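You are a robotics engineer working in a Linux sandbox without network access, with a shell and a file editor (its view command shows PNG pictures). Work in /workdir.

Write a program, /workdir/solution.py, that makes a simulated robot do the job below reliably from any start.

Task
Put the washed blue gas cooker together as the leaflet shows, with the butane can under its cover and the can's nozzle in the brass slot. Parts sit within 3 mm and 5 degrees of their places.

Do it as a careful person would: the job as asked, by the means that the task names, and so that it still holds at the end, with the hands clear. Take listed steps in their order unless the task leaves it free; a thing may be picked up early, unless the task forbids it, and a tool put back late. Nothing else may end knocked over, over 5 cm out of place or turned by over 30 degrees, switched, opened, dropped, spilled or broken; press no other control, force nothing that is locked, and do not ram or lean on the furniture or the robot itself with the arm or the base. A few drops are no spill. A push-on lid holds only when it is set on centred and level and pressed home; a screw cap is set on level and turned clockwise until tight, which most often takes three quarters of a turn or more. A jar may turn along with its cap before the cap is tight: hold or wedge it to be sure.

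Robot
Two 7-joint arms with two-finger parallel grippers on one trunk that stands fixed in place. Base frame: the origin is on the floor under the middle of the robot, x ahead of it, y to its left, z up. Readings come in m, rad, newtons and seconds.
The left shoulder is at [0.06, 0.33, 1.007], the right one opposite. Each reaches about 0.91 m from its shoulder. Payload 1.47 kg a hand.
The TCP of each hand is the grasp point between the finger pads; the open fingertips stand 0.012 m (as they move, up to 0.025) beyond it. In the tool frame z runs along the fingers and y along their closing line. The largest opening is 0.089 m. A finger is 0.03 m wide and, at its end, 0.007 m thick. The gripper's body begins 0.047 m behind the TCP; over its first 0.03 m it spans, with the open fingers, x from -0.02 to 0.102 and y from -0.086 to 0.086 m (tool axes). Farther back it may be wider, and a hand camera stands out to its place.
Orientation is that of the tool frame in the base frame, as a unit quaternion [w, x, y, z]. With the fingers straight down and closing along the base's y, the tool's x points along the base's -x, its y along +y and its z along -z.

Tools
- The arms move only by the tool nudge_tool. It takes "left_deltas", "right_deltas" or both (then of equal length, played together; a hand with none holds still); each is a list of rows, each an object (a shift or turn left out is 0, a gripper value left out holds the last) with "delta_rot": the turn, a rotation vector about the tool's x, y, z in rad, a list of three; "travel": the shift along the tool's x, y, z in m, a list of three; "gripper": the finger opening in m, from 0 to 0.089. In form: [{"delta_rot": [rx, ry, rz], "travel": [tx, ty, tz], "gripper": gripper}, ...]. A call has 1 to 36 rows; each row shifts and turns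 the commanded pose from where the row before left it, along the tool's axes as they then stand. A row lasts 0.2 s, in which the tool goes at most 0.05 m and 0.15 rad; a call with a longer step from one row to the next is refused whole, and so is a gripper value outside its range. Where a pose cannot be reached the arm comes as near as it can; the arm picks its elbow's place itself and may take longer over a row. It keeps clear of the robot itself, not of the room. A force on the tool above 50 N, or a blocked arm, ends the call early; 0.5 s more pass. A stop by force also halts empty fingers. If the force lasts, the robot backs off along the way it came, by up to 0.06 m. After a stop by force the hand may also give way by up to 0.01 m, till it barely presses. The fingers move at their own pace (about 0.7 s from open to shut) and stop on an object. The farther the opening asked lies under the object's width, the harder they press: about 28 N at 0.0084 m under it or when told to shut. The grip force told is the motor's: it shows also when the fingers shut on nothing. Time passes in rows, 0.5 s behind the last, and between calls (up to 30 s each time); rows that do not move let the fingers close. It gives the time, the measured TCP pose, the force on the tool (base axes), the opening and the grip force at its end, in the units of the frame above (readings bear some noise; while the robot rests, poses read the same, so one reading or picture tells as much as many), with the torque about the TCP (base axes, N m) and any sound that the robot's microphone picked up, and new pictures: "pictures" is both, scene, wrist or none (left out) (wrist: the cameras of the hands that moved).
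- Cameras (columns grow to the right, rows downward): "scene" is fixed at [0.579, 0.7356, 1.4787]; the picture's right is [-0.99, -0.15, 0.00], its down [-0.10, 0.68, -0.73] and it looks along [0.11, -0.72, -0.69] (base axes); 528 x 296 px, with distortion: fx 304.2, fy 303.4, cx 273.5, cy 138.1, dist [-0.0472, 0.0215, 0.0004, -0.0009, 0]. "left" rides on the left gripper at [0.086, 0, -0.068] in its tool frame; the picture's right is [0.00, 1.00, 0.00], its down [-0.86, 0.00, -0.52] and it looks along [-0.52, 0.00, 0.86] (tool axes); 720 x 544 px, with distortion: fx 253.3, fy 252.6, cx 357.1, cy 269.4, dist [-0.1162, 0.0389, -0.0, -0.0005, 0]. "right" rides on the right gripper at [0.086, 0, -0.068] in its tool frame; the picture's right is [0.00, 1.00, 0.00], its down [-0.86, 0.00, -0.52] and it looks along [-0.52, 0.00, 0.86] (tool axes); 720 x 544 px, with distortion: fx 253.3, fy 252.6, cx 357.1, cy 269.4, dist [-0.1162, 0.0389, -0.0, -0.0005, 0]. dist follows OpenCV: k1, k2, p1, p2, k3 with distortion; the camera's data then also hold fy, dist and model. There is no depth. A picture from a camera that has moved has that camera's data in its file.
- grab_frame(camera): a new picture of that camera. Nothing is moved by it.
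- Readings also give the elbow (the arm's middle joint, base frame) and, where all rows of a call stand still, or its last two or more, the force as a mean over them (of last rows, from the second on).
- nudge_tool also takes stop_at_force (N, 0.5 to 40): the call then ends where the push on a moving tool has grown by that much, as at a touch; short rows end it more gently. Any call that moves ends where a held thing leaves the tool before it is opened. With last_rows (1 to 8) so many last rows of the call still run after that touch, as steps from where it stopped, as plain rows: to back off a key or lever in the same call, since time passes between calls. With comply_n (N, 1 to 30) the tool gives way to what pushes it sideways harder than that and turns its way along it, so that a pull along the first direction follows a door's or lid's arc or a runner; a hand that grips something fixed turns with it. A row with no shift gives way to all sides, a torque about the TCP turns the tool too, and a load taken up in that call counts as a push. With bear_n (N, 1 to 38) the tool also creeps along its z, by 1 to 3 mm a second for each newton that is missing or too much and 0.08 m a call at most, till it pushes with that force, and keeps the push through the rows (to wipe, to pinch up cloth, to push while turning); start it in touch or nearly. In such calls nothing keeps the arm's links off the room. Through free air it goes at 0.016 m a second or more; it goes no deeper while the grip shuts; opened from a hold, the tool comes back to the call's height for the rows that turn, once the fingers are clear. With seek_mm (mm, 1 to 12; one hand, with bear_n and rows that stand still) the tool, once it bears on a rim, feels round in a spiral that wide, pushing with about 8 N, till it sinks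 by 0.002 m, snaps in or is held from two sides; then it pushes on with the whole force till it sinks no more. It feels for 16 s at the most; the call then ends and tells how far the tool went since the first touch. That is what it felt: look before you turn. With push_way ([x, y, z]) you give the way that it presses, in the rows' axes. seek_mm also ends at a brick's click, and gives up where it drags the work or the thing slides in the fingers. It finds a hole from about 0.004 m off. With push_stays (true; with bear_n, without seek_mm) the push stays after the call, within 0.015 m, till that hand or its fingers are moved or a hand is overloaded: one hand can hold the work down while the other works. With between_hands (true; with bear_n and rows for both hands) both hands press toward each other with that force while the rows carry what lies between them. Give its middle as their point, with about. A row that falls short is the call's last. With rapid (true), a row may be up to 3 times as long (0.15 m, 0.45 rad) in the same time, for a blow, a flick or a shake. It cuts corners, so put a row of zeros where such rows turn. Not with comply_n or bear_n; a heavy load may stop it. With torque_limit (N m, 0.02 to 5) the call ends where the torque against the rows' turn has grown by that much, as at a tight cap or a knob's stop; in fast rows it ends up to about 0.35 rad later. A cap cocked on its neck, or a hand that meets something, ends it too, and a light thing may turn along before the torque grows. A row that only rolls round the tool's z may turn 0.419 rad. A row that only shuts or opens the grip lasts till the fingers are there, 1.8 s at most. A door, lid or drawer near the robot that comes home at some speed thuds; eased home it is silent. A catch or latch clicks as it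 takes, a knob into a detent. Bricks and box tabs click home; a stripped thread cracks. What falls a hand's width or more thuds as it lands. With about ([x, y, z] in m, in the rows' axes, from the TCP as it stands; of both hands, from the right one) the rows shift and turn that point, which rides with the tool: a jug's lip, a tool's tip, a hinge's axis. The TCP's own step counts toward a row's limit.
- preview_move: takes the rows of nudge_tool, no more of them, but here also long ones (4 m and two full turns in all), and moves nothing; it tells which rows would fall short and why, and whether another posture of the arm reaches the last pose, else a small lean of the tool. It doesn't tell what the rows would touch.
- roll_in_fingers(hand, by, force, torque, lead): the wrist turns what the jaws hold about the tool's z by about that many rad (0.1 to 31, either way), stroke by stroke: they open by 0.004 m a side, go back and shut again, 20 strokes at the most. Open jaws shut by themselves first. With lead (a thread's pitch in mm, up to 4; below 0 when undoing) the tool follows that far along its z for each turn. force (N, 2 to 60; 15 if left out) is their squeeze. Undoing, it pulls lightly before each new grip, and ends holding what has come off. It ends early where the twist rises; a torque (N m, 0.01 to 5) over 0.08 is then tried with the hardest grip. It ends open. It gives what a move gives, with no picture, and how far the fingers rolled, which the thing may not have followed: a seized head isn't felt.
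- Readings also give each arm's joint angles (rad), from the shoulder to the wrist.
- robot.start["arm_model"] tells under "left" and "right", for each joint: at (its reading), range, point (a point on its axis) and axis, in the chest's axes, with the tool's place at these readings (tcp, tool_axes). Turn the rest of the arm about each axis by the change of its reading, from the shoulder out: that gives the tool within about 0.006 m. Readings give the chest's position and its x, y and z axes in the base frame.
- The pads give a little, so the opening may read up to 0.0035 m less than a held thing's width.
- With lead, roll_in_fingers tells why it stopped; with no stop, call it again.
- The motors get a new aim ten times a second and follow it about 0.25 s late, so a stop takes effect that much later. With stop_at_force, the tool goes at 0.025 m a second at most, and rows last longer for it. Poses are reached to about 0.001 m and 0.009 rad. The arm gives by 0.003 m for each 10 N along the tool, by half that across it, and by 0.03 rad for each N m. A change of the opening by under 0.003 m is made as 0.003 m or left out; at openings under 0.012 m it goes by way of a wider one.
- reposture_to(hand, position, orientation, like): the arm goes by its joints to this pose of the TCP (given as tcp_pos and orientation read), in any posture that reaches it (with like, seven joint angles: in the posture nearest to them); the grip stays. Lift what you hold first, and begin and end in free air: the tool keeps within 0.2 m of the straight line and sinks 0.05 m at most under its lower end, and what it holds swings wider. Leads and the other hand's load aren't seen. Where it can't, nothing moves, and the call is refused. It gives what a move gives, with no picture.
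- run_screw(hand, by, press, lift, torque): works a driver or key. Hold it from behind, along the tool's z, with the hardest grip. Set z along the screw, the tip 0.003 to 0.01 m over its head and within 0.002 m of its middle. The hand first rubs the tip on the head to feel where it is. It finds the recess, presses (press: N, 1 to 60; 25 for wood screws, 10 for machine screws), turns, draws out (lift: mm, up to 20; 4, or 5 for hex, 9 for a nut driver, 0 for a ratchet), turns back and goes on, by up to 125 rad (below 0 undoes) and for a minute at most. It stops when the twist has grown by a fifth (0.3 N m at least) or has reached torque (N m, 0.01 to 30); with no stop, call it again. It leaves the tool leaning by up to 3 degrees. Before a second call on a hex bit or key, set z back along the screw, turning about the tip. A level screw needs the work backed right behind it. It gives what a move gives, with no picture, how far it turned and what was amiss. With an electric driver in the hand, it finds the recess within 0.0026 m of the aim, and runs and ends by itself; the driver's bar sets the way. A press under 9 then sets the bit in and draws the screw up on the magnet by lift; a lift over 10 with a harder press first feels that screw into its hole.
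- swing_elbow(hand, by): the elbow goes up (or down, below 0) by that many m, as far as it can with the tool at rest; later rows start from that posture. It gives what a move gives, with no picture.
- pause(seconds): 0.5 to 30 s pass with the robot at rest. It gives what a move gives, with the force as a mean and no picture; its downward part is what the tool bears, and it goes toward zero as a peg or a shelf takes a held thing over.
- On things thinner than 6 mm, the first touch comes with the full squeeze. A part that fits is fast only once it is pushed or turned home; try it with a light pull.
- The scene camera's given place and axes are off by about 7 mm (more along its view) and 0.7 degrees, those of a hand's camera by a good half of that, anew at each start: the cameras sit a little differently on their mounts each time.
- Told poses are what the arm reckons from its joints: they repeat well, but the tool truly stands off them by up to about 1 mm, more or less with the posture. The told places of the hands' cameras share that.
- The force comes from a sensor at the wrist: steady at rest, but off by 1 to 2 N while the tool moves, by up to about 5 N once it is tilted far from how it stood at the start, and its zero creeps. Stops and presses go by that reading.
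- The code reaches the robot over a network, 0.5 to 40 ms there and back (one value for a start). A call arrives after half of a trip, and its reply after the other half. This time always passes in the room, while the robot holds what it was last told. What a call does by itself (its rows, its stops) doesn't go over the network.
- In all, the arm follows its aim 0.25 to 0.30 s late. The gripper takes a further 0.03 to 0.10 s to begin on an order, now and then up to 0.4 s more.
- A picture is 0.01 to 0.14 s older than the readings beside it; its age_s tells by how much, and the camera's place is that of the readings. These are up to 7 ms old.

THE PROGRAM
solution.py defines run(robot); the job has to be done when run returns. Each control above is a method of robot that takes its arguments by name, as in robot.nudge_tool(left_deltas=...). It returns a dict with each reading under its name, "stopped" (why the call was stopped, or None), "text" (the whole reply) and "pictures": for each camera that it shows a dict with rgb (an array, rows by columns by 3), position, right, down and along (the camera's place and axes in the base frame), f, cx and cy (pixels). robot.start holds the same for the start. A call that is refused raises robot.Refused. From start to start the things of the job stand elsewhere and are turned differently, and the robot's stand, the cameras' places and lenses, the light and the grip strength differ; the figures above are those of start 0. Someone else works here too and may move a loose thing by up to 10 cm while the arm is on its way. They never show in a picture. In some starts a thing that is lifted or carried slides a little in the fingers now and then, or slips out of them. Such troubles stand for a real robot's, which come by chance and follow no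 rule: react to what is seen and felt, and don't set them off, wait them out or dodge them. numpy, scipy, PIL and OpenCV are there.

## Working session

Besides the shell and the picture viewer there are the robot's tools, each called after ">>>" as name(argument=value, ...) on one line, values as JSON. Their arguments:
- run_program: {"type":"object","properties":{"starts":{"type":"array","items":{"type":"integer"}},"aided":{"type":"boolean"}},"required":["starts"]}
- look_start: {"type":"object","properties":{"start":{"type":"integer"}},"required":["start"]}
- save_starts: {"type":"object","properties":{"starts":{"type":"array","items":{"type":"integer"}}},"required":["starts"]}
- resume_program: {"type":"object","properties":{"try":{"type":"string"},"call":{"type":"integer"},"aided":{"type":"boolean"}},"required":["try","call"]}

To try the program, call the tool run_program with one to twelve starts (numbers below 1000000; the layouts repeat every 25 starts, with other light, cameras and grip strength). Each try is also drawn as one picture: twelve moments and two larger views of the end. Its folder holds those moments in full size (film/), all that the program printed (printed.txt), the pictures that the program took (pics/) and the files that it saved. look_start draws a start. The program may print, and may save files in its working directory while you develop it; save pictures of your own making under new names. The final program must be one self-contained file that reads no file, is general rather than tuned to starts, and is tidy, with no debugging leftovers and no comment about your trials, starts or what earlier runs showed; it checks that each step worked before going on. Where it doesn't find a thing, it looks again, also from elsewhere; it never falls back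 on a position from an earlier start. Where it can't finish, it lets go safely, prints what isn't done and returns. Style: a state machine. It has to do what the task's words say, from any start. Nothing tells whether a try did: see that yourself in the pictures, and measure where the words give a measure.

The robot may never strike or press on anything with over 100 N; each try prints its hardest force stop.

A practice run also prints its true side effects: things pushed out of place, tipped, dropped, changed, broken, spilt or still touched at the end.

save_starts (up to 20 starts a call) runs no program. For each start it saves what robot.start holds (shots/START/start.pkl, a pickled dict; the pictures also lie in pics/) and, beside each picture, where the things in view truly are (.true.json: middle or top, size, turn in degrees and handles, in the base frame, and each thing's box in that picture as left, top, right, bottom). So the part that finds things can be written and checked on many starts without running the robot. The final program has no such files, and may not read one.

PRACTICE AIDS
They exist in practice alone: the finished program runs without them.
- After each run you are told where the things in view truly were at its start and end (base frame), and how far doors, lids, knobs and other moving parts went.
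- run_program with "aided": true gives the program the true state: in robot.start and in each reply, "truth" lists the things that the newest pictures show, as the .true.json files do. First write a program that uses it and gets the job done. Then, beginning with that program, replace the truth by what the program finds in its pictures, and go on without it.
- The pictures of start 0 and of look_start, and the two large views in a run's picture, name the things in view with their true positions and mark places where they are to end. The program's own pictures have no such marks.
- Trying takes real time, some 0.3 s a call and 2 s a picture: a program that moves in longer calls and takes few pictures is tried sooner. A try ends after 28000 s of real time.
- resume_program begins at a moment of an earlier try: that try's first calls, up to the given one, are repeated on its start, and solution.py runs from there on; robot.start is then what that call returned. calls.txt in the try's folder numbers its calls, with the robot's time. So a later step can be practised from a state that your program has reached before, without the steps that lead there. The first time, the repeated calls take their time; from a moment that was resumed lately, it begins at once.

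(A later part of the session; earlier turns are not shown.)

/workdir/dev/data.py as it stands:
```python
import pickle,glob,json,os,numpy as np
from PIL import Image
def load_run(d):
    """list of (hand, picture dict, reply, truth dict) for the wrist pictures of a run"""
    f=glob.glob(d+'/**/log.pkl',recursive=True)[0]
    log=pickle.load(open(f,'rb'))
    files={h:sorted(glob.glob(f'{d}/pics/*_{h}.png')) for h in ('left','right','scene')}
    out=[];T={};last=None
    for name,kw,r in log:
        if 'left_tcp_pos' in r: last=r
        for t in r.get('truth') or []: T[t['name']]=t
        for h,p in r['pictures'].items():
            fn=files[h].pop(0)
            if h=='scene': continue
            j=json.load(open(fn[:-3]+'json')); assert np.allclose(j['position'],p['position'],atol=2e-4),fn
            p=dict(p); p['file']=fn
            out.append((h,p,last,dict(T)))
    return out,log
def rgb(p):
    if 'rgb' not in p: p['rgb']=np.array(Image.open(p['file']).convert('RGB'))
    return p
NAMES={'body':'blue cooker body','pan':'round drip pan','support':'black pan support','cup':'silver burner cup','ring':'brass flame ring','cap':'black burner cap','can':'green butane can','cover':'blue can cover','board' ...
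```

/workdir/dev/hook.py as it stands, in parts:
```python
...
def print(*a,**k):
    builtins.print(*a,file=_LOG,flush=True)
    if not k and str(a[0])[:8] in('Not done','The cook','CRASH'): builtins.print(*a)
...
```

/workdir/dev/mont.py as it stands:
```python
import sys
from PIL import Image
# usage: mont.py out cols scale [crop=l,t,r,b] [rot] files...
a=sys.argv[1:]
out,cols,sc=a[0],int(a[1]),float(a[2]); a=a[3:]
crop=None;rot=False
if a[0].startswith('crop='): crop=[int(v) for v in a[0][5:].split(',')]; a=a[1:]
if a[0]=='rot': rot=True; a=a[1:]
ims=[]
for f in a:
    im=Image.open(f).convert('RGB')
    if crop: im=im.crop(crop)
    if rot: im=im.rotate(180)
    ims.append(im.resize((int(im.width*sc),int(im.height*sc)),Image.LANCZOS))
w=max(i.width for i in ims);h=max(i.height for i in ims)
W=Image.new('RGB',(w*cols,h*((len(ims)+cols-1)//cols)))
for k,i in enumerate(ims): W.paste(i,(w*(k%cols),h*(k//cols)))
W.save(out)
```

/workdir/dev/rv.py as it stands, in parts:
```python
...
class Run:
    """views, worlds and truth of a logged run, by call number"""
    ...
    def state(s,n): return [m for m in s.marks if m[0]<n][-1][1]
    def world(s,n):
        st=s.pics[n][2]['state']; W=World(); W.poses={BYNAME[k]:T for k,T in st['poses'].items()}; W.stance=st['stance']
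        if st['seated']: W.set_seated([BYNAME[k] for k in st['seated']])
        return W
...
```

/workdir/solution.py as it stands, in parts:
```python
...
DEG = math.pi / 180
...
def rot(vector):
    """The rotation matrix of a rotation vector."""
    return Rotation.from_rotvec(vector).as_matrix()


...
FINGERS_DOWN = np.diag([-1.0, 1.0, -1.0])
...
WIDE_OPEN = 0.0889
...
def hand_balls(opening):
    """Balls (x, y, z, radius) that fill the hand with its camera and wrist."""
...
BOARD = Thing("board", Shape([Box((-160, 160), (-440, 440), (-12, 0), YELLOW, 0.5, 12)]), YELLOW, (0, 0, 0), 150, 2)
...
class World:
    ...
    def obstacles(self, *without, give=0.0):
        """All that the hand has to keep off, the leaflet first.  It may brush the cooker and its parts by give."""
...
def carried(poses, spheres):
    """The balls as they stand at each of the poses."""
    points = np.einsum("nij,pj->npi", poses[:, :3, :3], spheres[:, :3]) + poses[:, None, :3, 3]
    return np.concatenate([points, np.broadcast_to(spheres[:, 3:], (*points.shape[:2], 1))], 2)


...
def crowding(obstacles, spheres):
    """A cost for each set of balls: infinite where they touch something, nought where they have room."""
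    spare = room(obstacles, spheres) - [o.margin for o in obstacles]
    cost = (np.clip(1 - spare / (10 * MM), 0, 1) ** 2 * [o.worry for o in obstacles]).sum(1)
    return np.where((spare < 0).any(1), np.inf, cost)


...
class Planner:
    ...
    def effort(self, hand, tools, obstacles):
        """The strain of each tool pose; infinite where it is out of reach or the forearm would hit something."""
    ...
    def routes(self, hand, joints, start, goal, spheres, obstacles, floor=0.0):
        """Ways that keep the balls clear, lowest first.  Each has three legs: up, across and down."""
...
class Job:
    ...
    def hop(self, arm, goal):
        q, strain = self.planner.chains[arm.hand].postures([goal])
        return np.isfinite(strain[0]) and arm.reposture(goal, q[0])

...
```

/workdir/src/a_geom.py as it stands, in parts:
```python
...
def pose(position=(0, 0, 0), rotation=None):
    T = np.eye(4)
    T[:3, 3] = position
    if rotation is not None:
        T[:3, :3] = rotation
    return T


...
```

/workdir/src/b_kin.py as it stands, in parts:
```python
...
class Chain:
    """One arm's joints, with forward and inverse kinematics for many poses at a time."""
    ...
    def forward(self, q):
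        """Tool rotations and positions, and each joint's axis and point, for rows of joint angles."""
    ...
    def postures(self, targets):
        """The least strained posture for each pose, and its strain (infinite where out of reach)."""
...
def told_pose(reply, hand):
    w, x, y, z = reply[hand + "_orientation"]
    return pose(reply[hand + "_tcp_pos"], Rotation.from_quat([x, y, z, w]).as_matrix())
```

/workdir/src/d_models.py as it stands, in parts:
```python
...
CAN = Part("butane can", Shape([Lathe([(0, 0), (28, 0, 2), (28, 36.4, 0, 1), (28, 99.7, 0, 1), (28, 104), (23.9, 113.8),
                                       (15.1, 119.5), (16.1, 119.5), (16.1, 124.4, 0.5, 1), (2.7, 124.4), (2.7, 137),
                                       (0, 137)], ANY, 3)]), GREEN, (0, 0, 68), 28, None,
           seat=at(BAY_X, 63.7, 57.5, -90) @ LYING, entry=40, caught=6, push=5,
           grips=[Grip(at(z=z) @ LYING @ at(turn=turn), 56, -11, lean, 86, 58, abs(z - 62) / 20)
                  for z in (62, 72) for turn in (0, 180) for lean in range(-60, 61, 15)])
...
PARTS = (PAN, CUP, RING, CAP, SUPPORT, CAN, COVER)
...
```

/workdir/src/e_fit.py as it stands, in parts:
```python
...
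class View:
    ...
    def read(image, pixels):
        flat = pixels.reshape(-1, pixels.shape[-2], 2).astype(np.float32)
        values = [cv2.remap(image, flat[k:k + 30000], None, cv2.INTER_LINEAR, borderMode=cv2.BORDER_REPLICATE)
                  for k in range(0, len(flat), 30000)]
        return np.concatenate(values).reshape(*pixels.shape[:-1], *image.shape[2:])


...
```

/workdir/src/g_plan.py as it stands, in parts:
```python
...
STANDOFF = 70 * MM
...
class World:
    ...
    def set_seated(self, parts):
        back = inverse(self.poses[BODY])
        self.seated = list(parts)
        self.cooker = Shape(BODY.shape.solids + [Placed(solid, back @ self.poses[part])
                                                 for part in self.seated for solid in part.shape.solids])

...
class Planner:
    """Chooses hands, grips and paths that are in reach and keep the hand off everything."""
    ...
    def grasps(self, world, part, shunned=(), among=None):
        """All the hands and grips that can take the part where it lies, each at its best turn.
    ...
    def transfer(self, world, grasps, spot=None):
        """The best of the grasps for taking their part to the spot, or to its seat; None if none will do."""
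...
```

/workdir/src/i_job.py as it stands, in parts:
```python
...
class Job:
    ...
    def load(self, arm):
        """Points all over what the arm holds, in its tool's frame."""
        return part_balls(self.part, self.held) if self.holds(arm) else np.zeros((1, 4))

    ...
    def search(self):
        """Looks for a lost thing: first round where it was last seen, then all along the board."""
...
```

>>> save_starts(starts=[1040,1041,1042,1043,1044,1045,1046,1047,1048,1049,1050,1051,1052,1053,1054,1055,1056,1057,1058,1059])

```text
shots/1040: start.pkl, pics/000_scene.true.json, pics/000_right.true.json, pics/000_left.true.json
shots/1041: start.pkl, pics/000_scene.true.json, pics/000_right.true.json, pics/000_left.true.json
shots/1042: start.pkl, pics/000_scene.true.json, pics/000_right.true.json, pics/000_left.true.json
shots/1043: start.pkl, pics/000_scene.true.json, pics/000_right.true.json, pics/000_left.true.json
shots/1044: start.pkl, pics/000_scene.true.json, pics/000_right.true.json, pics/000_left.true.json
shots/1045: start.pkl, pics/000_scene.true.json, pics/000_right.true.json, pics/000_left.true.json
shots/1046: start.pkl, pics/000_scene.true.json, pics/000_right.true.json, pics/000_left.true.json
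shots/1047: start.pkl, pics/000_scene.true.json, pics/000_right.true.json, pics/000_left.true.json
shots/1048: start.pkl, pics/000_scene.true.json, pics/000_right.true.json, pics/000_left.true.json
shots/1049: start.pkl, pics/000_scene.true.json, pics/000_right.true.json, pics/000_left.true.json
shots/1050: start.pkl, pics/000_scene.true.json, pics/000_right.true.json, pics/000_left.true.json
shots/1051: start.pkl, pics/000_scene.true.json, pics/000_right.true.json, pics/000_left.true.json
shots/1052: start.pkl, pics/000_scene.true.json, pics/000_right.true.json, pics/000_left.true.json
shots/1053: start.pkl, pics/000_scene.true.json, pics/000_right.true.json, pics/000_left.true.json
shots/1054: start.pkl, pics/000_scene.true.json, pics/000_right.true.json, pics/000_left.true.json
shots/1055: start.pkl, pics/000_scene.true.json, pics/000_right.true.json, pics/000_left.true.json
shots/1056: start.pkl, pics/000_scene.true.json, pics/000_right.true.json, pics/000_left.true.json
shots/1057: start.pkl, pics/000_scene.true.json, pics/000_right.true.json, pics/000_left.true.json
shots/1058: start.pkl, pics/000_scene.true.json, pics/000_right.true.json, pics/000_left.true.json
shots/1059: start.pkl, pics/000_scene.true.json, pics/000_right.true.json, pics/000_left.true.json
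```

>>> save_starts(starts=[1060,1061,1062,1063,1064,1065,1066,1067,1068,1069,1070,1071,1072,1073,1074,1075,1076,1077,1078,1079])

```text
shots/1060: start.pkl, pics/000_scene.true.json, pics/000_right.true.json, pics/000_left.true.json
shots/1061: start.pkl, pics/000_scene.true.json, pics/000_right.true.json, pics/000_left.true.json
shots/1062: start.pkl, pics/000_scene.true.json, pics/000_right.true.json, pics/000_left.true.json
shots/1063: start.pkl, pics/000_scene.true.json, pics/000_right.true.json, pics/000_left.true.json
shots/1064: start.pkl, pics/000_scene.true.json, pics/000_right.true.json, pics/000_left.true.json
shots/1065: start.pkl, pics/000_scene.true.json, pics/000_right.true.json, pics/000_left.true.json
shots/1066: start.pkl, pics/000_scene.true.json, pics/000_right.true.json, pics/000_left.true.json
shots/1067: start.pkl, pics/000_scene.true.json, pics/000_right.true.json, pics/000_left.true.json
shots/1068: start.pkl, pics/000_scene.true.json, pics/000_right.true.json, pics/000_left.true.json
shots/1069: start.pkl, pics/000_scene.true.json, pics/000_right.true.json, pics/000_left.true.json
shots/1070: start.pkl, pics/000_scene.true.json, pics/000_right.true.json, pics/000_left.true.json
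shots/1071: start.pkl, pics/000_scene.true.json, pics/000_right.true.json, pics/000_left.true.json
shots/1072: start.pkl, pics/000_scene.true.json, pics/000_right.true.json, pics/000_left.true.json
shots/1073: start.pkl, pics/000_scene.true.json, pics/000_right.true.json, pics/000_left.true.json
shots/1074: start.pkl, pics/000_scene.true.json, pics/000_right.true.json, pics/000_left.true.json
shots/1075: start.pkl, pics/000_scene.true.json, pics/000_right.true.json, pics/000_left.true.json
shots/1076: start.pkl, pics/000_scene.true.json, pics/000_right.true.json, pics/000_left.true.json
shots/1077: start.pkl, pics/000_scene.true.json, pics/000_right.true.json, pics/000_left.true.json
shots/1078: start.pkl, pics/000_scene.true.json, pics/000_right.true.json, pics/000_left.true.json
shots/1079: start.pkl, pics/000_scene.true.json, pics/000_right.true.json, pics/000_left.true.json
```

>>> save_starts(starts=[1080,1081,1082,1083,1084,1085,1086,1087,1088,1089,1090,1091,1092,1093,1094,1095,1096,1097,1098,1099])

```text
shots/1080: start.pkl, pics/000_scene.true.json, pics/000_right.true.json, pics/000_left.true.json
shots/1081: start.pkl, pics/000_scene.true.json, pics/000_right.true.json, pics/000_left.true.json
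shots/1082: start.pkl, pics/000_scene.true.json, pics/000_right.true.json, pics/000_left.true.json
shots/1083: start.pkl, pics/000_scene.true.json, pics/000_right.true.json, pics/000_left.true.json
shots/1084: start.pkl, pics/000_scene.true.json, pics/000_right.true.json, pics/000_left.true.json
shots/1085: start.pkl, pics/000_scene.true.json, pics/000_right.true.json, pics/000_left.true.json
shots/1086: start.pkl, pics/000_scene.true.json, pics/000_right.true.json, pics/000_left.true.json
shots/1087: start.pkl, pics/000_scene.true.json, pics/000_right.true.json, pics/000_left.true.json
shots/1088: start.pkl, pics/000_scene.true.json, pics/000_right.true.json, pics/000_left.true.json
shots/1089: start.pkl, pics/000_scene.true.json, pics/000_right.true.json, pics/000_left.true.json
shots/1090: start.pkl, pics/000_scene.true.json, pics/000_right.true.json, pics/000_left.true.json
shots/1091: start.pkl, pics/000_scene.true.json, pics/000_right.true.json, pics/000_left.true.json
shots/1092: start.pkl, pics/000_scene.true.json, pics/000_right.true.json, pics/000_left.true.json
shots/1093: start.pkl, pics/000_scene.true.json, pics/000_right.true.json, pics/000_left.true.json
shots/1094: start.pkl, pics/000_scene.true.json, pics/000_right.true.json, pics/000_left.true.json
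shots/1095: start.pkl, pics/000_scene.true.json, pics/000_right.true.json, pics/000_left.true.json
shots/1096: start.pkl, pics/000_scene.true.json, pics/000_right.true.json, pics/000_left.true.json
shots/1097: start.pkl, pics/000_scene.true.json, pics/000_right.true.json, pics/000_left.true.json
shots/1098: start.pkl, pics/000_scene.true.json, pics/000_right.true.json, pics/000_left.true.json
shots/1099: start.pkl, pics/000_scene.true.json, pics/000_right.true.json, pics/000_left.true.json
```

>>> save_starts(starts=[1100,1101,1102,1103,1104,1105,1106,1107,1108,1109,1110,1111,1112,1113,1114,1115,1116,1117,1118,1119])

```text
shots/1100: start.pkl, pics/000_scene.true.json, pics/000_right.true.json, pics/000_left.true.json
shots/1101: start.pkl, pics/000_scene.true.json, pics/000_right.true.json, pics/000_left.true.json
shots/1102: start.pkl, pics/000_scene.true.json, pics/000_right.true.json, pics/000_left.true.json
shots/1103: start.pkl, pics/000_scene.true.json, pics/000_right.true.json, pics/000_left.true.json
shots/1104: start.pkl, pics/000_scene.true.json, pics/000_right.true.json, pics/000_left.true.json
shots/1105: start.pkl, pics/000_scene.true.json, pics/000_right.true.json, pics/000_left.true.json
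shots/1106: start.pkl, pics/000_scene.true.json, pics/000_right.true.json, pics/000_left.true.json
shots/1107: start.pkl, pics/000_scene.true.json, pics/000_right.true.json, pics/000_left.true.json
shots/1108: start.pkl, pics/000_scene.true.json, pics/000_right.true.json, pics/000_left.true.json
shots/1109: start.pkl, pics/000_scene.true.json, pics/000_right.true.json, pics/000_left.true.json
shots/1110: start.pkl, pics/000_scene.true.json, pics/000_right.true.json, pics/000_left.true.json
shots/1111: start.pkl, pics/000_scene.true.json, pics/000_right.true.json, pics/000_left.true.json
shots/1112: start.pkl, pics/000_scene.true.json, pics/000_right.true.json, pics/000_left.true.json
shots/1113: start.pkl, pics/000_scene.true.json, pics/000_right.true.json, pics/000_left.true.json
shots/1114: start.pkl, pics/000_scene.true.json, pics/000_right.true.json, pics/000_left.true.json
shots/1115: start.pkl, pics/000_scene.true.json, pics/000_right.true.json, pics/000_left.true.json
shots/1116: start.pkl, pics/000_scene.true.json, pics/000_right.true.json, pics/000_left.true.json
shots/1117: start.pkl, pics/000_scene.true.json, pics/000_right.true.json, pics/000_left.true.json
shots/1118: start.pkl, pics/000_scene.true.json, pics/000_right.true.json, pics/000_left.true.json
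shots/1119: start.pkl, pics/000_scene.true.json, pics/000_right.true.json, pics/000_left.true.json
```

```bash
cd /workdir; cat > dev/ex.py <<'E'
import glob,numpy as np,cv2
from PIL import Image
rows=[]; seen=set()
for d in sorted(glob.glob('runs/*_start*'))+sorted(glob.glob('shots/*')):
    s=int(d.split('start')[-1].split('/')[-1])
    if s in seen: continue
    seen.add(s)
    for c in ('left','right'):
        try: im=np.array(Image.open(f'{d}/pics/000_{c}.png').convert('RGB')).astype(np.float32)
        except Exception: continue
        t=im[:435]; g=t.mean(2); noise=np.median(np.abs(g-cv2.GaussianBlur(g,(0,0),1)))
        hand=im[480:540,250:470].reshape(-1,3).mean(0)
        gx=np.abs(np.diff(g,axis=1)); sharp=np.percentile(gx,99.7)/np.percentile(np.abs(g[:,6:]-g[:,:-6]),99)
        rows.append((s,c[0],(t.min(2)>250).mean(),np.percentile(t.max(2),75),noise/np.percentile(g,75)*100,hand[0]/hand[2],hand[1]*2/(hand[0]+hand[2]),sharp))
print(len(rows))
for k,n,rev in ((2,'clip',1),(3,'dark',0),(4,'noise',1),(5,'warm',1),(5,'cold',0),(6,'green',1),(6,'magenta',0),(7,'blur',0)):
    r=sorted(rows,key=lambda r:r[k],reverse=rev); print(n,f'median {r[len(r)//2][k]:.2f}:',' '.join(f'{x[0]}{x[1]}:{x[k]:.2f}' for x in r[:9]))
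E
python dev/ex.py
```

```text
348
clip median 0.00: 55l:0.59 36l:0.10 1103l:0.07 1069l:0.05 2l:0.05 28l:0.05 1029l:0.05 1088l:0.04 1090l:0.04
dark median 162.00: 1036r:112.00 1092r:116.00 42r:120.00 1014r:124.00 1107l:127.00 1078l:128.00 1018r:130.00 0r:133.00 44r:134.00
noise median 0.50: 1107l:1.10 1078l:1.04 1039r:1.00 21l:0.98 1000r:0.98 10l:0.98 1042l:0.97 1000l:0.96 16l:0.95
warm median 1.04: 1042r:1.41 1081r:1.30 1115l:1.29 1013r:1.24 1096r:1.22 1090r:1.22 20r:1.21 56r:1.19 1098l:1.19
cold median 1.04: 1023l:0.79 1069r:0.87 1023r:0.87 1044r:0.87 36l:0.89 22r:0.89 45l:0.91 1033l:0.91 1064l:0.92
green median 1.00: 1069r:1.05 1001r:1.04 1036r:1.04 1078r:1.03 1011r:1.03 1047l:1.03 36l:1.03 1070r:1.03 1001l:1.03
magenta median 1.00: 1013r:0.94 1042r:0.94 1115l:0.95 1000l:0.96 1015r:0.97 1045r:0.97 1044l:0.97 12l:0.97 22r:0.97
blur median 0.49: 1031l:0.37 1046r:0.37 1092r:0.37 1116r:0.37 1037r:0.37 1040l:0.38 1005l:0.38 1009l:0.38 1069l:0.38
```

```bash
cd /workdir; cat dev/p2.py | head -50; cat > dev/p4.py <<'E'
exec(open('dev/rv.py').read())
for d in sys.argv[1:]:
    R=Run(d); n=max(k for k in R.pics if R.state(k)=='INSPECT'); W=R.world(n); W.set_seated(PARTS[:5])
    start=R.log[0][2]; P=Planner({h:Chain(start,h) for h in('left','right')})
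    gs=P.grasps(W,CAN)
    for h in ('left','right'):
        t=P.transfer(W,[g for g in gs if g.hand==h])
        if t:
            ch=P.chains[h]; q=ch.postures([t.pick@pose(-STANDOFF*Z)])[0]; pts=ch.forward(q)[3][0]
            print(d[-7:],h,f'{t.cost:.1f}','tcp',t.pick[:3,3],'z',t.pick[:3,2],'x',t.pick[:3,0],'elbow',pts[3],'wrist',pts[5])
        else: print(h,None,min([g.cost for g in gs if g.hand==h],default=None))
    r=R.log[-1][2] if 'right_elbow' in R.log[-1][2] else [l[2] for l in R.log if 'right_elbow' in l[2]][-1]
    print('  parked right',P.chains['right'].forward(np.array([r['right_joint angles']]))[3][0][[0,3,5,6]].ravel(),r['right_tcp_pos'], told_pose(r,'right')[:3,0])
    print([l[2] for l in R.log if l[0]=='preview_move'][-1])
E
python dev/p4.py runs/016_start{46,47,53} | cut -c1-900
```

```text
exec(open('dev/lib.py').read())
for s in map(int,sys.argv[1:]):
    st=start_of(s); pl=Planner({h:Chain(st,h) for h in ('left','right')}); W=truth_world(s); t0=time.time()
    c=[pl.seat_cost(W,p) for p in PARTS]
    print(s,round(heading(W.poses[BODY])/DEG),(W.poses[BODY][:2,3]),np.round(c,1),f'{time.time()-t0:.0f}s',flush=True)
    bad=[p for p,x in zip(PARTS,c) if x>3.5]
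    if bad:
        t0=time.time(); d=pl.drag(W,bad,1.2) or pl.drag(W,bad,2.5); print('   drag',d and (d.hand,round(d.cost,1),d.spot[:2,3]-W.poses[BODY][:2,3]),f'{time.time()-t0:.0f}s')
        if d: W=W.with_part(BODY,d.spot)
    out=[]
    for p in PARTS:
        if p in W.poses:
            g=pl.grasps(W,p); tr=pl.transfer(W,g)
            if tr: out.append(f"{p.name[-3:]}:{tr.hand[0]}{tr.cost:.1f}")
            else:
                t0=time.time(); r=pl.relay(W,p,g); out.append(f"{p.name[-3:]}:RELAY {r and (r.hand,round(r.cost,1),r.spot[:3,3],r.spot[:3,2])} from {W.poses[p][:2,3]} {time.time()-t0:.0f}s")
        W=W.with_part(p,W.seat(p),True)
    print('     ',' '.join(out))
start46 left 0.6 tcp [ 0.406 -0.249  0.815] z [ 0.45  -0.856 -0.254] x [ 0.126 -0.22   0.967] elbow [0.204 0.12  1.16 ] wrist [0.254 0.039 0.822]
start46 right 1.0 tcp [ 0.409 -0.246  0.817] z [ 0.191 -0.849 -0.493] x [ 0.116 -0.48   0.87 ] elbow [ 0.154 -0.218  1.266] wrist [ 0.321 -0.018  1.032]
  parked right [ 0.06  -0.33   1.007 -0.038 -0.557  1.173  0.259 -0.497  1.349  0.33  -0.47   1.252] [0.33, -0.4705, 1.1012] [ 0.879  0.477 -0.002]
{'stopped': None, 'left hand would fall short': 'row 30, 31, 32, 33, 34 (row 30: the arm would meet the other arm; short by 0.02 m and 0.07 rad; no clear posture reaches the last pose from here; it does with the tool turned by [-0.262, -0.07, -0.454] rad about the base axes)', 'truth': [{'name': 'blue cooker body', 'centre': [0.55, -0.059, 0.793], 'size': [0.26, 0.208, 0.083], 'yaw': -90.0, 'tilt': 0, 'foot_top_z': [0.752, 0.835]}, {'name': 'round drip pan', 'centre': [0.56, -0.017, 0.826], 'size': [0.141, 0.141, 0.016], 'yaw': -93.0, 'tilt': 0, 'foot_top_z': [0.818, 0.834]}, {'name': 'black pan support', 'centre': [0.56, -0.017, 0.849], 'size': [0.131, 0.131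, 0.057], 'yaw': -91.0, 'tilt': 0, 'foot_top_z': [0.821, 0.878]}, {'name': 'silver burner cup', 'centre': [0.56, -0.017, 0.833], 'size': [0.052, 0.052, 0.024], 'yaw': -123.0, 'tilt': 0, 'foot_top_z': [0.821, 0.845]}, {'name': 'brass 
start47 left 0.9 tcp [ 0.459 -0.261  0.816] z [ 0.865  0.045 -0.5  ] x [-0.499 -0.026 -0.866] elbow [0.121 0.09  1.172] wrist [ 0.202 -0.21   1.01 ]
start47 right 0.9 tcp [ 0.47  -0.248  0.814] z [ 0.299 -0.919 -0.259] x [ 0.08  -0.246  0.966] elbow [ 0.195 -0.169  1.218] wrist [0.349 0.016 0.963]
  parked right [ 0.06  -0.33   1.007 -0.037 -0.269  1.282  0.266 -0.434  1.348  0.332 -0.47   1.251] [0.3314, -0.4702, 1.1006] [ 0.876  0.483 -0.003]
{'stopped': None, 'left hand would fall short': 'row 2, 3, 4, 5, 6 (row 2: the arm would meet the other arm; short by 0.012 m and 0.0 rad; no clear posture reaches the last pose from here; it does with the tool turned by [-0.122, 0.0, -0.227] rad about the base axes)', 'truth': [{'name': 'blue cooker body', 'centre': [0.602, -0.074, 0.793], 'size': [0.26, 0.208, 0.083], 'yaw': -90.0, 'tilt': 0, 'foot_top_z': [0.752, 0.835]}, {'name': 'round drip pan', 'centre': [0.612, -0.032, 0.826], 'size': [0.141, 0.141, 0.016], 'yaw': -109.0, 'tilt': 0, 'foot_top_z': [0.818, 0.834]}, {'name': 'black pan support', 'centre': [0.612, -0.031, 0.849], 'size': [0.131, 0.131, 0.057], 'yaw': -90.0, 'tilt': 0, 'foot_top_z': [0.821, 0.878]}, {'name': 'silver burner cup', 'centre': [0.611, -0.033, 0.833], 'size': [0.052, 0.052, 0.024], 'yaw': -149.0, 'tilt': 0, 'foot_top_z': [0.821, 0.845]}, {'name': 'brass fla
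start53 left 0.7 tcp [ 0.437 -0.25   0.816] z [ 0.839  0.215 -0.5  ] x [0.484 0.124 0.866] elbow [0.11  0.069 1.141] wrist [ 0.175 -0.25   1.009]
start53 right 0.9 tcp [ 0.451 -0.231  0.816] z [-0.009 -0.866 -0.5  ] x [-0.005 -0.5    0.866] elbow [ 0.205 -0.191  1.227] wrist [0.416 0.01  1.032]
  parked right [ 0.06  -0.33   1.007 -0.058 -0.526  1.198  0.257 -0.489  1.349  0.33  -0.469  1.252] [0.33, -0.4689, 1.1019] [ 0.879  0.477 -0.002]
{'stopped': None, 'left hand would fall short': 'row 30, 31, 32, 33, 34 (row 30: the arm would meet the other arm; short by 0.003 m and 0.017 rad; no clear posture reaches the last pose from here; it does with the tool turned by [0.0, -0.384, -0.367] rad about the base axes)', 'truth': [{'name': 'blue cooker body', 'centre': [0.593, -0.021, 0.793], 'size': [0.26, 0.208, 0.083], 'yaw': -91.0, 'tilt': 0, 'foot_top_z': [0.752, 0.835]}, {'name': 'round drip pan', 'centre': [0.603, 0.021, 0.826], 'size': [0.141, 0.141, 0.016], 'yaw': -91.0, 'tilt': 0, 'foot_top_z': [0.818, 0.834]}, {'name': 'black pan support', 'centre': [0.603, 0.021, 0.849], 'size': [0.131, 0.131, 0.057], 'yaw': 179.0, 'tilt': 0, 'foot_top_z': [0.821, 0.878]}, {'name': 'silver burner cup', 'centre': [0.603, 0.021, 0.833], 'size': [0.052, 0.052, 0.024], 'yaw': 72.0, 'tilt': 0, 'foot_top_z': [0.821, 0.845]}, {'name': 'brass f
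```

```bash
cd /workdir; python dev/mont.py v/m.png 2 1.6 runs/016_start47/film/$(ls runs/016_start47/film | sed -n 10p) shots/1000/pics/000_scene.png shots/1001/pics/000_scene.png shots/1002/pics/000_scene.png; ls runs/016_start47/film
```

```text
00_0s.png
01_21s.png
02_77s.png
03_94s.png
04_113s.png
05_143s.png
06_169s.png
07_213s.png
08_256s.png
09_300s.png
10_371s.png
11_428s.png
```

View /workdir/v/m.png

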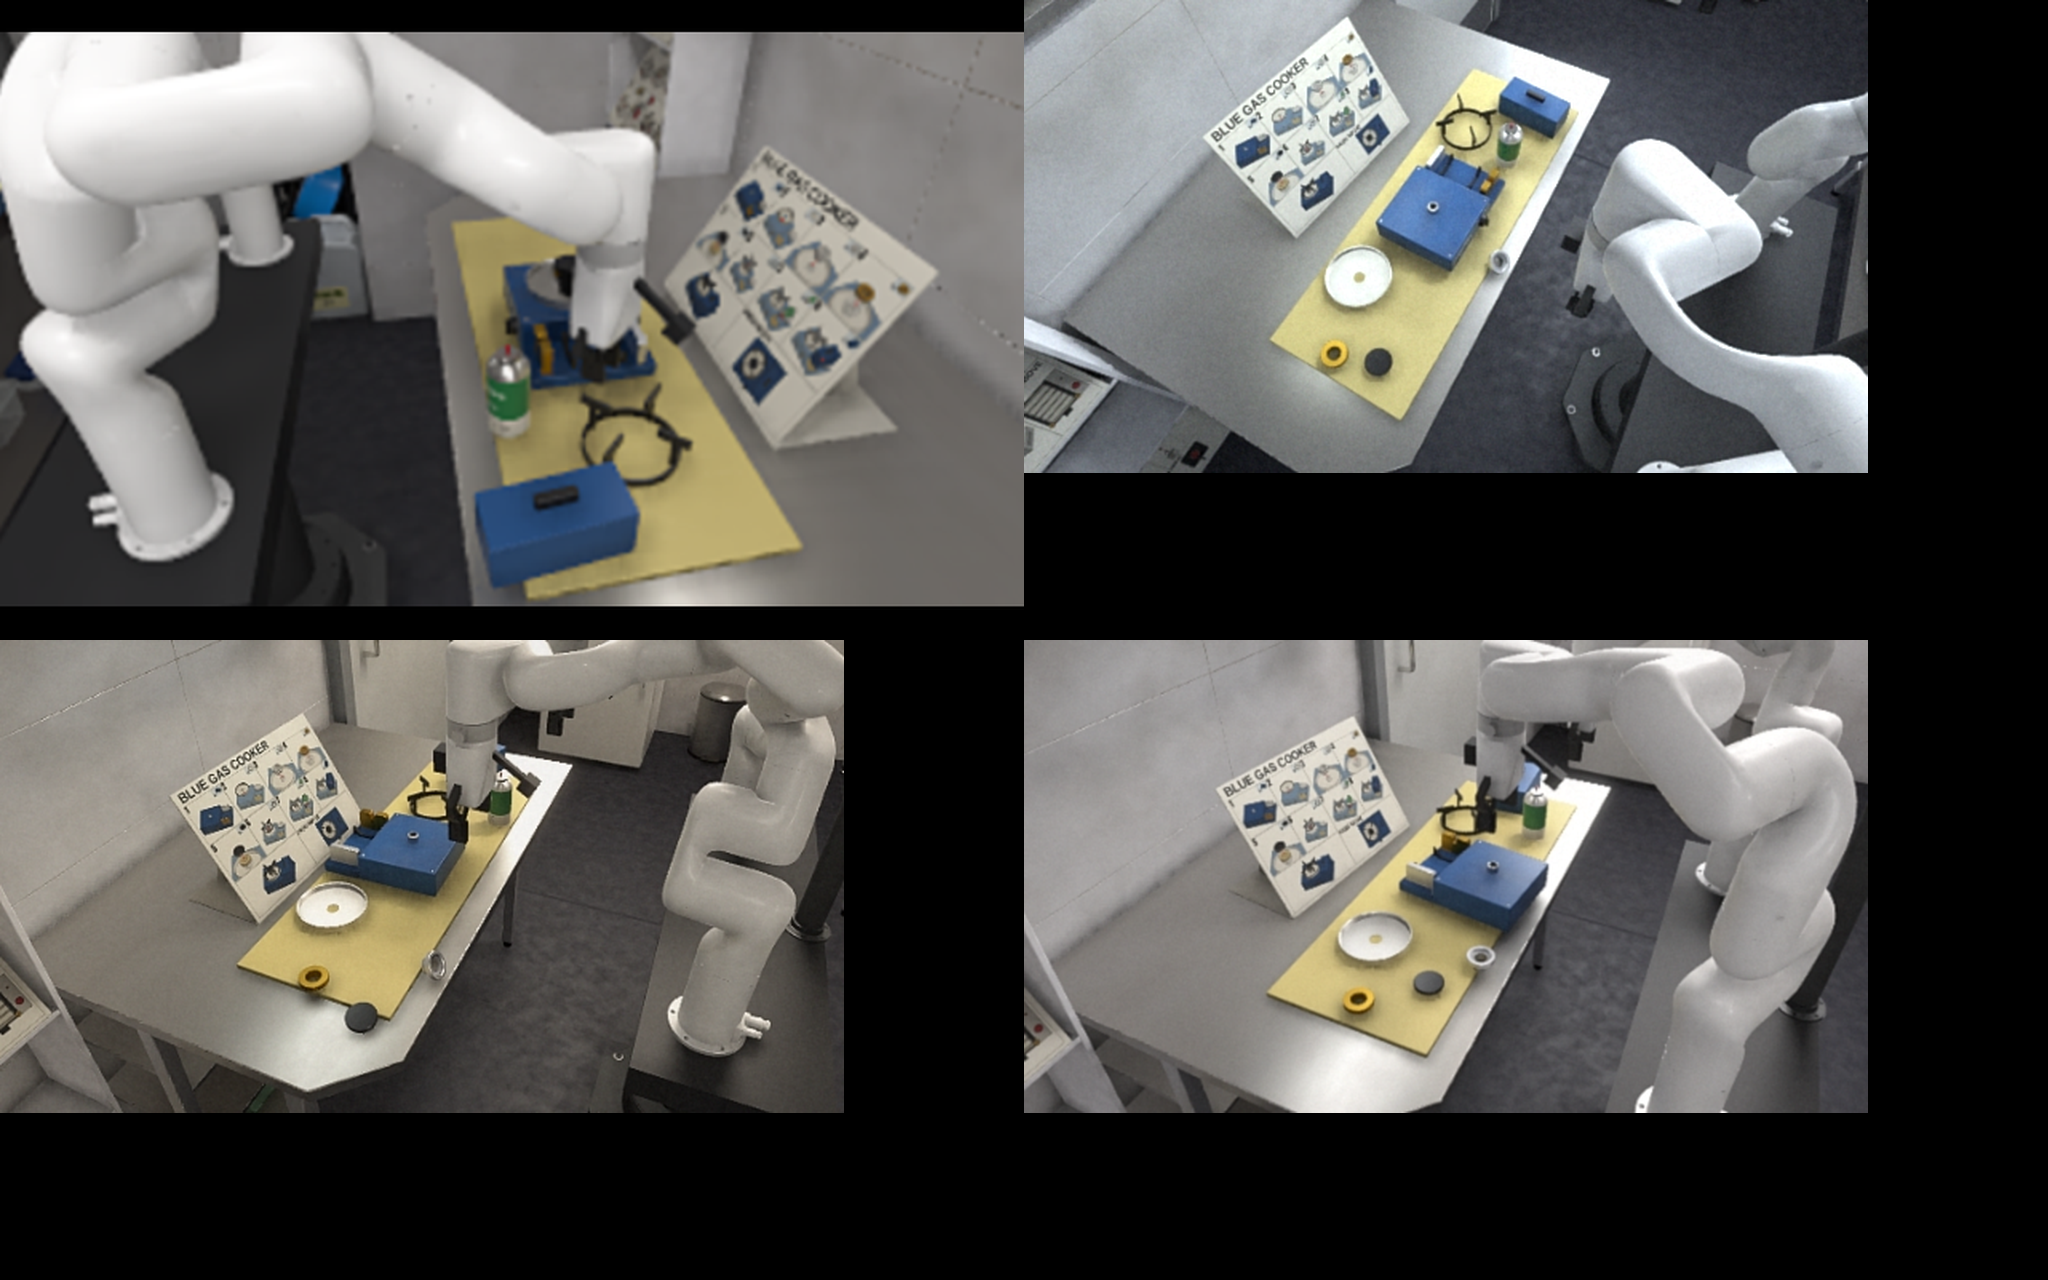

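```bash
cd /workdir; cat > dev/probe.py <<'E'

def run(robot):
    import pickle
    job=Job(robot); rng=np.random.default_rng(1); out=[]
    job.world.poses[BOARD]=pose([0.6,0,0.752])
    job.hop(job.arms['right'],job.arms['right'].parking); job.hop(job.arms['left'],job.arms['left'].parking)
    for hand,arm in job.arms.items():
        ch=job.planner.chains[hand]; n=0; obst=job.world.obstacles()
        while n<260:
            R=rot(Z*rng.uniform(-math.pi,math.pi))@rot(Y*rng.choice([-1,1,1])*rng.uniform(0,85)*DEG)@FINGERS_DOWN
            T=pose([rng.uniform(0.28,0.55),rng.uniform(-0.55,0.55),rng.uniform(0.79,1.05)],R)
            e=job.planner.effort(hand,np.array([T]),obst)[0]
            if e>3 or not np.isfinite(crowding(obst,carried(np.array([T]),hand_balls(WIDE_OPEN)))[0]): continue
            q=ch.postures([T])[0]; pts=ch.forward(q)[3][0]
            if (pts[5,0]>0.33 and T[1,3]*arm.side>-0.2 or abs(pts[5,1])<0.05) and rng.random()<0.8: continue
            legs=next(job.planner.routes(hand,arm.joints,arm.aim,T,hand_balls(WIDE_OPEN),obst),None)
            if legs is None: continue
            path=sum(legs,[]); rows=arm.rows(path[::-math.ceil(len(path)/36)][::-1])
            r=robot.preview_move(**{hand+'_deltas':rows}); n+=1
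            out.append((hand,T,e,q[0],pts,len(rows),r.get(hand+' hand would fall short')))
    pickle.dump((out,{h:a.joints for h,a in job.arms.items()}),open('probe.pkl','wb'))
E
cat src/*.py dev/probe.py > solution.py; python -c "import solution"
```

```text
(no output)
```

>>> run_program(starts=[47], aided=true)

```text
start 47: the program ran to its end; ended at 106 s after 522 calls; force stops 0; side effects: none; picture: runs/023_start47/film.png
truly, at the start (base frame, m): blue cooker body middle [0.602, -0.074, 0.793], turned -90.0 degrees; round drip pan middle [0.686, 0.161, 0.76], turned -90.0 degrees; black pan support middle [0.681, -0.309, 0.78], turned -90.0 degrees; silver burner cup middle [0.436, 0.129, 0.758], turned -150.0 degrees; brass flame ring middle [0.542, 0.287, 0.76], turned 11.0 degrees; black burner cap middle [0.68, 0.289, 0.759], turned 81.0 degrees; green butane can middle [0.474, -0.26, 0.82], turned -74.0 degrees; blue can cover middle [0.495, -0.453, 0.794], turned 96.0 degrees; yellow prep board middle [0.611, -0.074, 0.746], turned -90.0 degrees
truly, at the end (base frame, m): blue cooker body middle [0.602, -0.074, 0.793], turned -90.0 degrees; round drip pan middle [0.686, 0.161, 0.76], turned -90.0 degrees; black pan support middle [0.681, -0.309, 0.78], turned -90.0 degrees; silver burner cup middle [0.436, 0.129, 0.758], turned -150.0 degrees; brass flame ring middle [0.542, 0.287, 0.76], turned 11.0 degrees; black burner cap middle [0.68, 0.289, 0.759], turned 81.0 degrees; green butane can middle [0.474, -0.26, 0.82], turned -74.0 degrees; blue can cover middle [0.495, -0.453, 0.794], turned 96.0 degrees
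```

```bash
cd /workdir; cat > dev/pr1.py <<'E'
exec(open('dev/lib.py').read())
import re
out,J=pickle.load(open(sys.argv[1]+'/probe.pkl','rb'))
C=collections.Counter(); rows=[]
for hand,T,e,q,pts,n,msg in out:
    why=re.search(r'row \d+: ([^;]*)',msg)[1] if msg else 'ok'; C[hand,why]+=1
    s=1 if hand=='left' else -1
    fore=pts[3]+(pts[5]-pts[3])*np.linspace(0,1,5)[:,None]; allp=np.vstack([fore,pts[6],T[:3,3]-0.1*T[:3,2]])
    d_other=np.linalg.norm(allp[:,:2]-[0.06,-0.33*s],axis=1).min(); d_own=np.linalg.norm(allp[3:,:2]-[0.06,0.33*s],axis=1).min()
    a=np.array([0.33,-0.47*s]); d_park=np.hypot(np.linalg.norm(allp[:,:2]-a,axis=1),np.maximum(1.1-allp[:,2],0)).min()
    rows.append((hand[0],why[:32],int(re.search(r'row (\d+)',msg)[1])/n if msg else 0,('row' in msg and re.findall(r'\d+',msg.split('(')[0])[-1]==str(n)) if msg else False,e,d_other,d_own,d_park,pts[5],q))
print(C)
for r in sorted(rows,key=lambda r:r[1]):
    if r[1]!='ok': print(r[0],r[1],f'{r[2]:.1f} {r[3]} e{r[4]:.1f} oth{r[5]:.2f} own{r[6]:.2f} park{r[7]:.2f}',r[8].round(2),r[9].round(1))
ok=[r for r in rows if r[1]=='ok']
for k in (5,6,7): print(np.sort([r[k] for r in ok])[:12].round(2))
E
python dev/pr1.py runs/023_start47 | cut -c1-150 | head -120
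```

```text
Counter({('left', 'ok'): 253, ('right', 'ok'): 251, ('right', 'the arm would meet the other arm'): 7, ('left', 'the arm would meet the other arm'): 6,
r joint 2, 7 at its end (1 is at t 1.0 True e1.7 oth0.75 own0.23 park0.86 [ 0.24 -0.52  0.92] [ 0.9 -1.4 -1.9  2.7 -2.9 -0.2 -2.1]
r joint 2, 7 at its end (1 is at t 1.0 True e0.5 oth0.48 own0.26 park0.58 [ 0.34 -0.24  0.92] [ 2.1 -1.3 -1.9  2.6 -2.2 -0.1 -2.7]
l the arm would meet the other arm 0.9 True e0.0 oth0.16 own0.45 park0.34 [ 0.15 -0.19  1.04] [ 1.4  0.7 -0.   1.6 -0.9  1.7  2.5]
l the arm would meet the other arm 0.8 True e0.0 oth0.13 own0.52 park0.22 [ 0.18 -0.26  1.01] [ 1.4  1.  -0.   1.1 -1.3  1.1  2. ]
l the arm would meet the other arm 1.0 True e0.0 oth0.19 own0.35 park0.29 [ 0.14 -0.09  1.1 ] [ 1.4  0.3 -0.   2.1 -2.1  0.9  2.4]
l the arm would meet the other arm 0.9 False e0.0 oth0.15 own0.48 park0.27 [ 0.16 -0.22  1.02] [ 1.4  0.8 -0.   1.5 -1.4  1.5 -0.9]
l the arm would meet the other arm 0.8 True e0.1 oth0.19 own0.54 park0.18 [ 0.24 -0.26  1.  ] [ 1.3  1.1 -0.1  1.  -1.9  0.8  2.2]
l the arm would meet the other arm 0.9 False e1.4 oth0.07 own0.54 park0.19 [ 0.12 -0.29  1.13] [ 1.5  1.  -0.   0.8 -1.   1.8 -1.2]
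r the arm would meet the other arm 0.9 False e0.0 oth0.21 own0.40 park0.37 [0.14 0.14 1.03] [ 1.4  0.5 -0.   1.9 -1.1  1.3  2.4]
r the arm would meet the other arm 0.9 False e0.0 oth0.21 own0.39 park0.34 [0.15 0.12 1.08] [ 1.4  0.4 -0.   1.9 -1.   1.1  2.2]
r the arm would meet the other arm 0.9 False e0.0 oth0.17 own0.44 park0.35 [0.15 0.18 1.05] [ 1.4  0.6 -0.   1.7 -0.7  1.6 -0.6]
r the arm would meet the other arm 0.7 True e2.4 oth0.12 own0.55 park0.12 [0.17 0.3  1.09] [ 1.4  1.1 -0.1  0.7 -1.6  0.5  1.7]
r the arm would meet the other arm 0.9 True e0.0 oth0.14 own0.46 park0.36 [0.12 0.2  0.99] [ 1.5  0.8 -0.   1.6 -0.8  1.5  2.5]
r the arm would meet the other arm 0.7 False e0.5 oth0.16 own0.54 park0.24 [0.21 0.28 0.94] [ 1.4  1.2 -0.1  0.9 -0.9  0.4  1.2]
r the arm would meet the other arm 0.9 False e0.0 oth0.12 own0.49 park0.25 [0.13 0.24 1.09] [ 1.5  0.7 -0.   1.4 -0.8  1.4 -1. ]
l the arm would meet the robot's b 1.0 True e1.7 oth0.40 own0.23 park0.63 [0.28 0.17 0.97] [-1.  -1.3  1.7  2.7  2.9 -0.1  1.9]
[0.13 0.18 0.18 0.18 0.18 0.19 0.19 0.19 0.19 0.19 0.19 0.2 ]
[0.02 0.07 0.08 0.09 0.09 0.09 0.1  0.1  0.1  0.1  0.1  0.1 ]
[0.1  0.11 0.12 0.13 0.14 0.15 0.15 0.16 0.16 0.17 0.17 0.17]
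```

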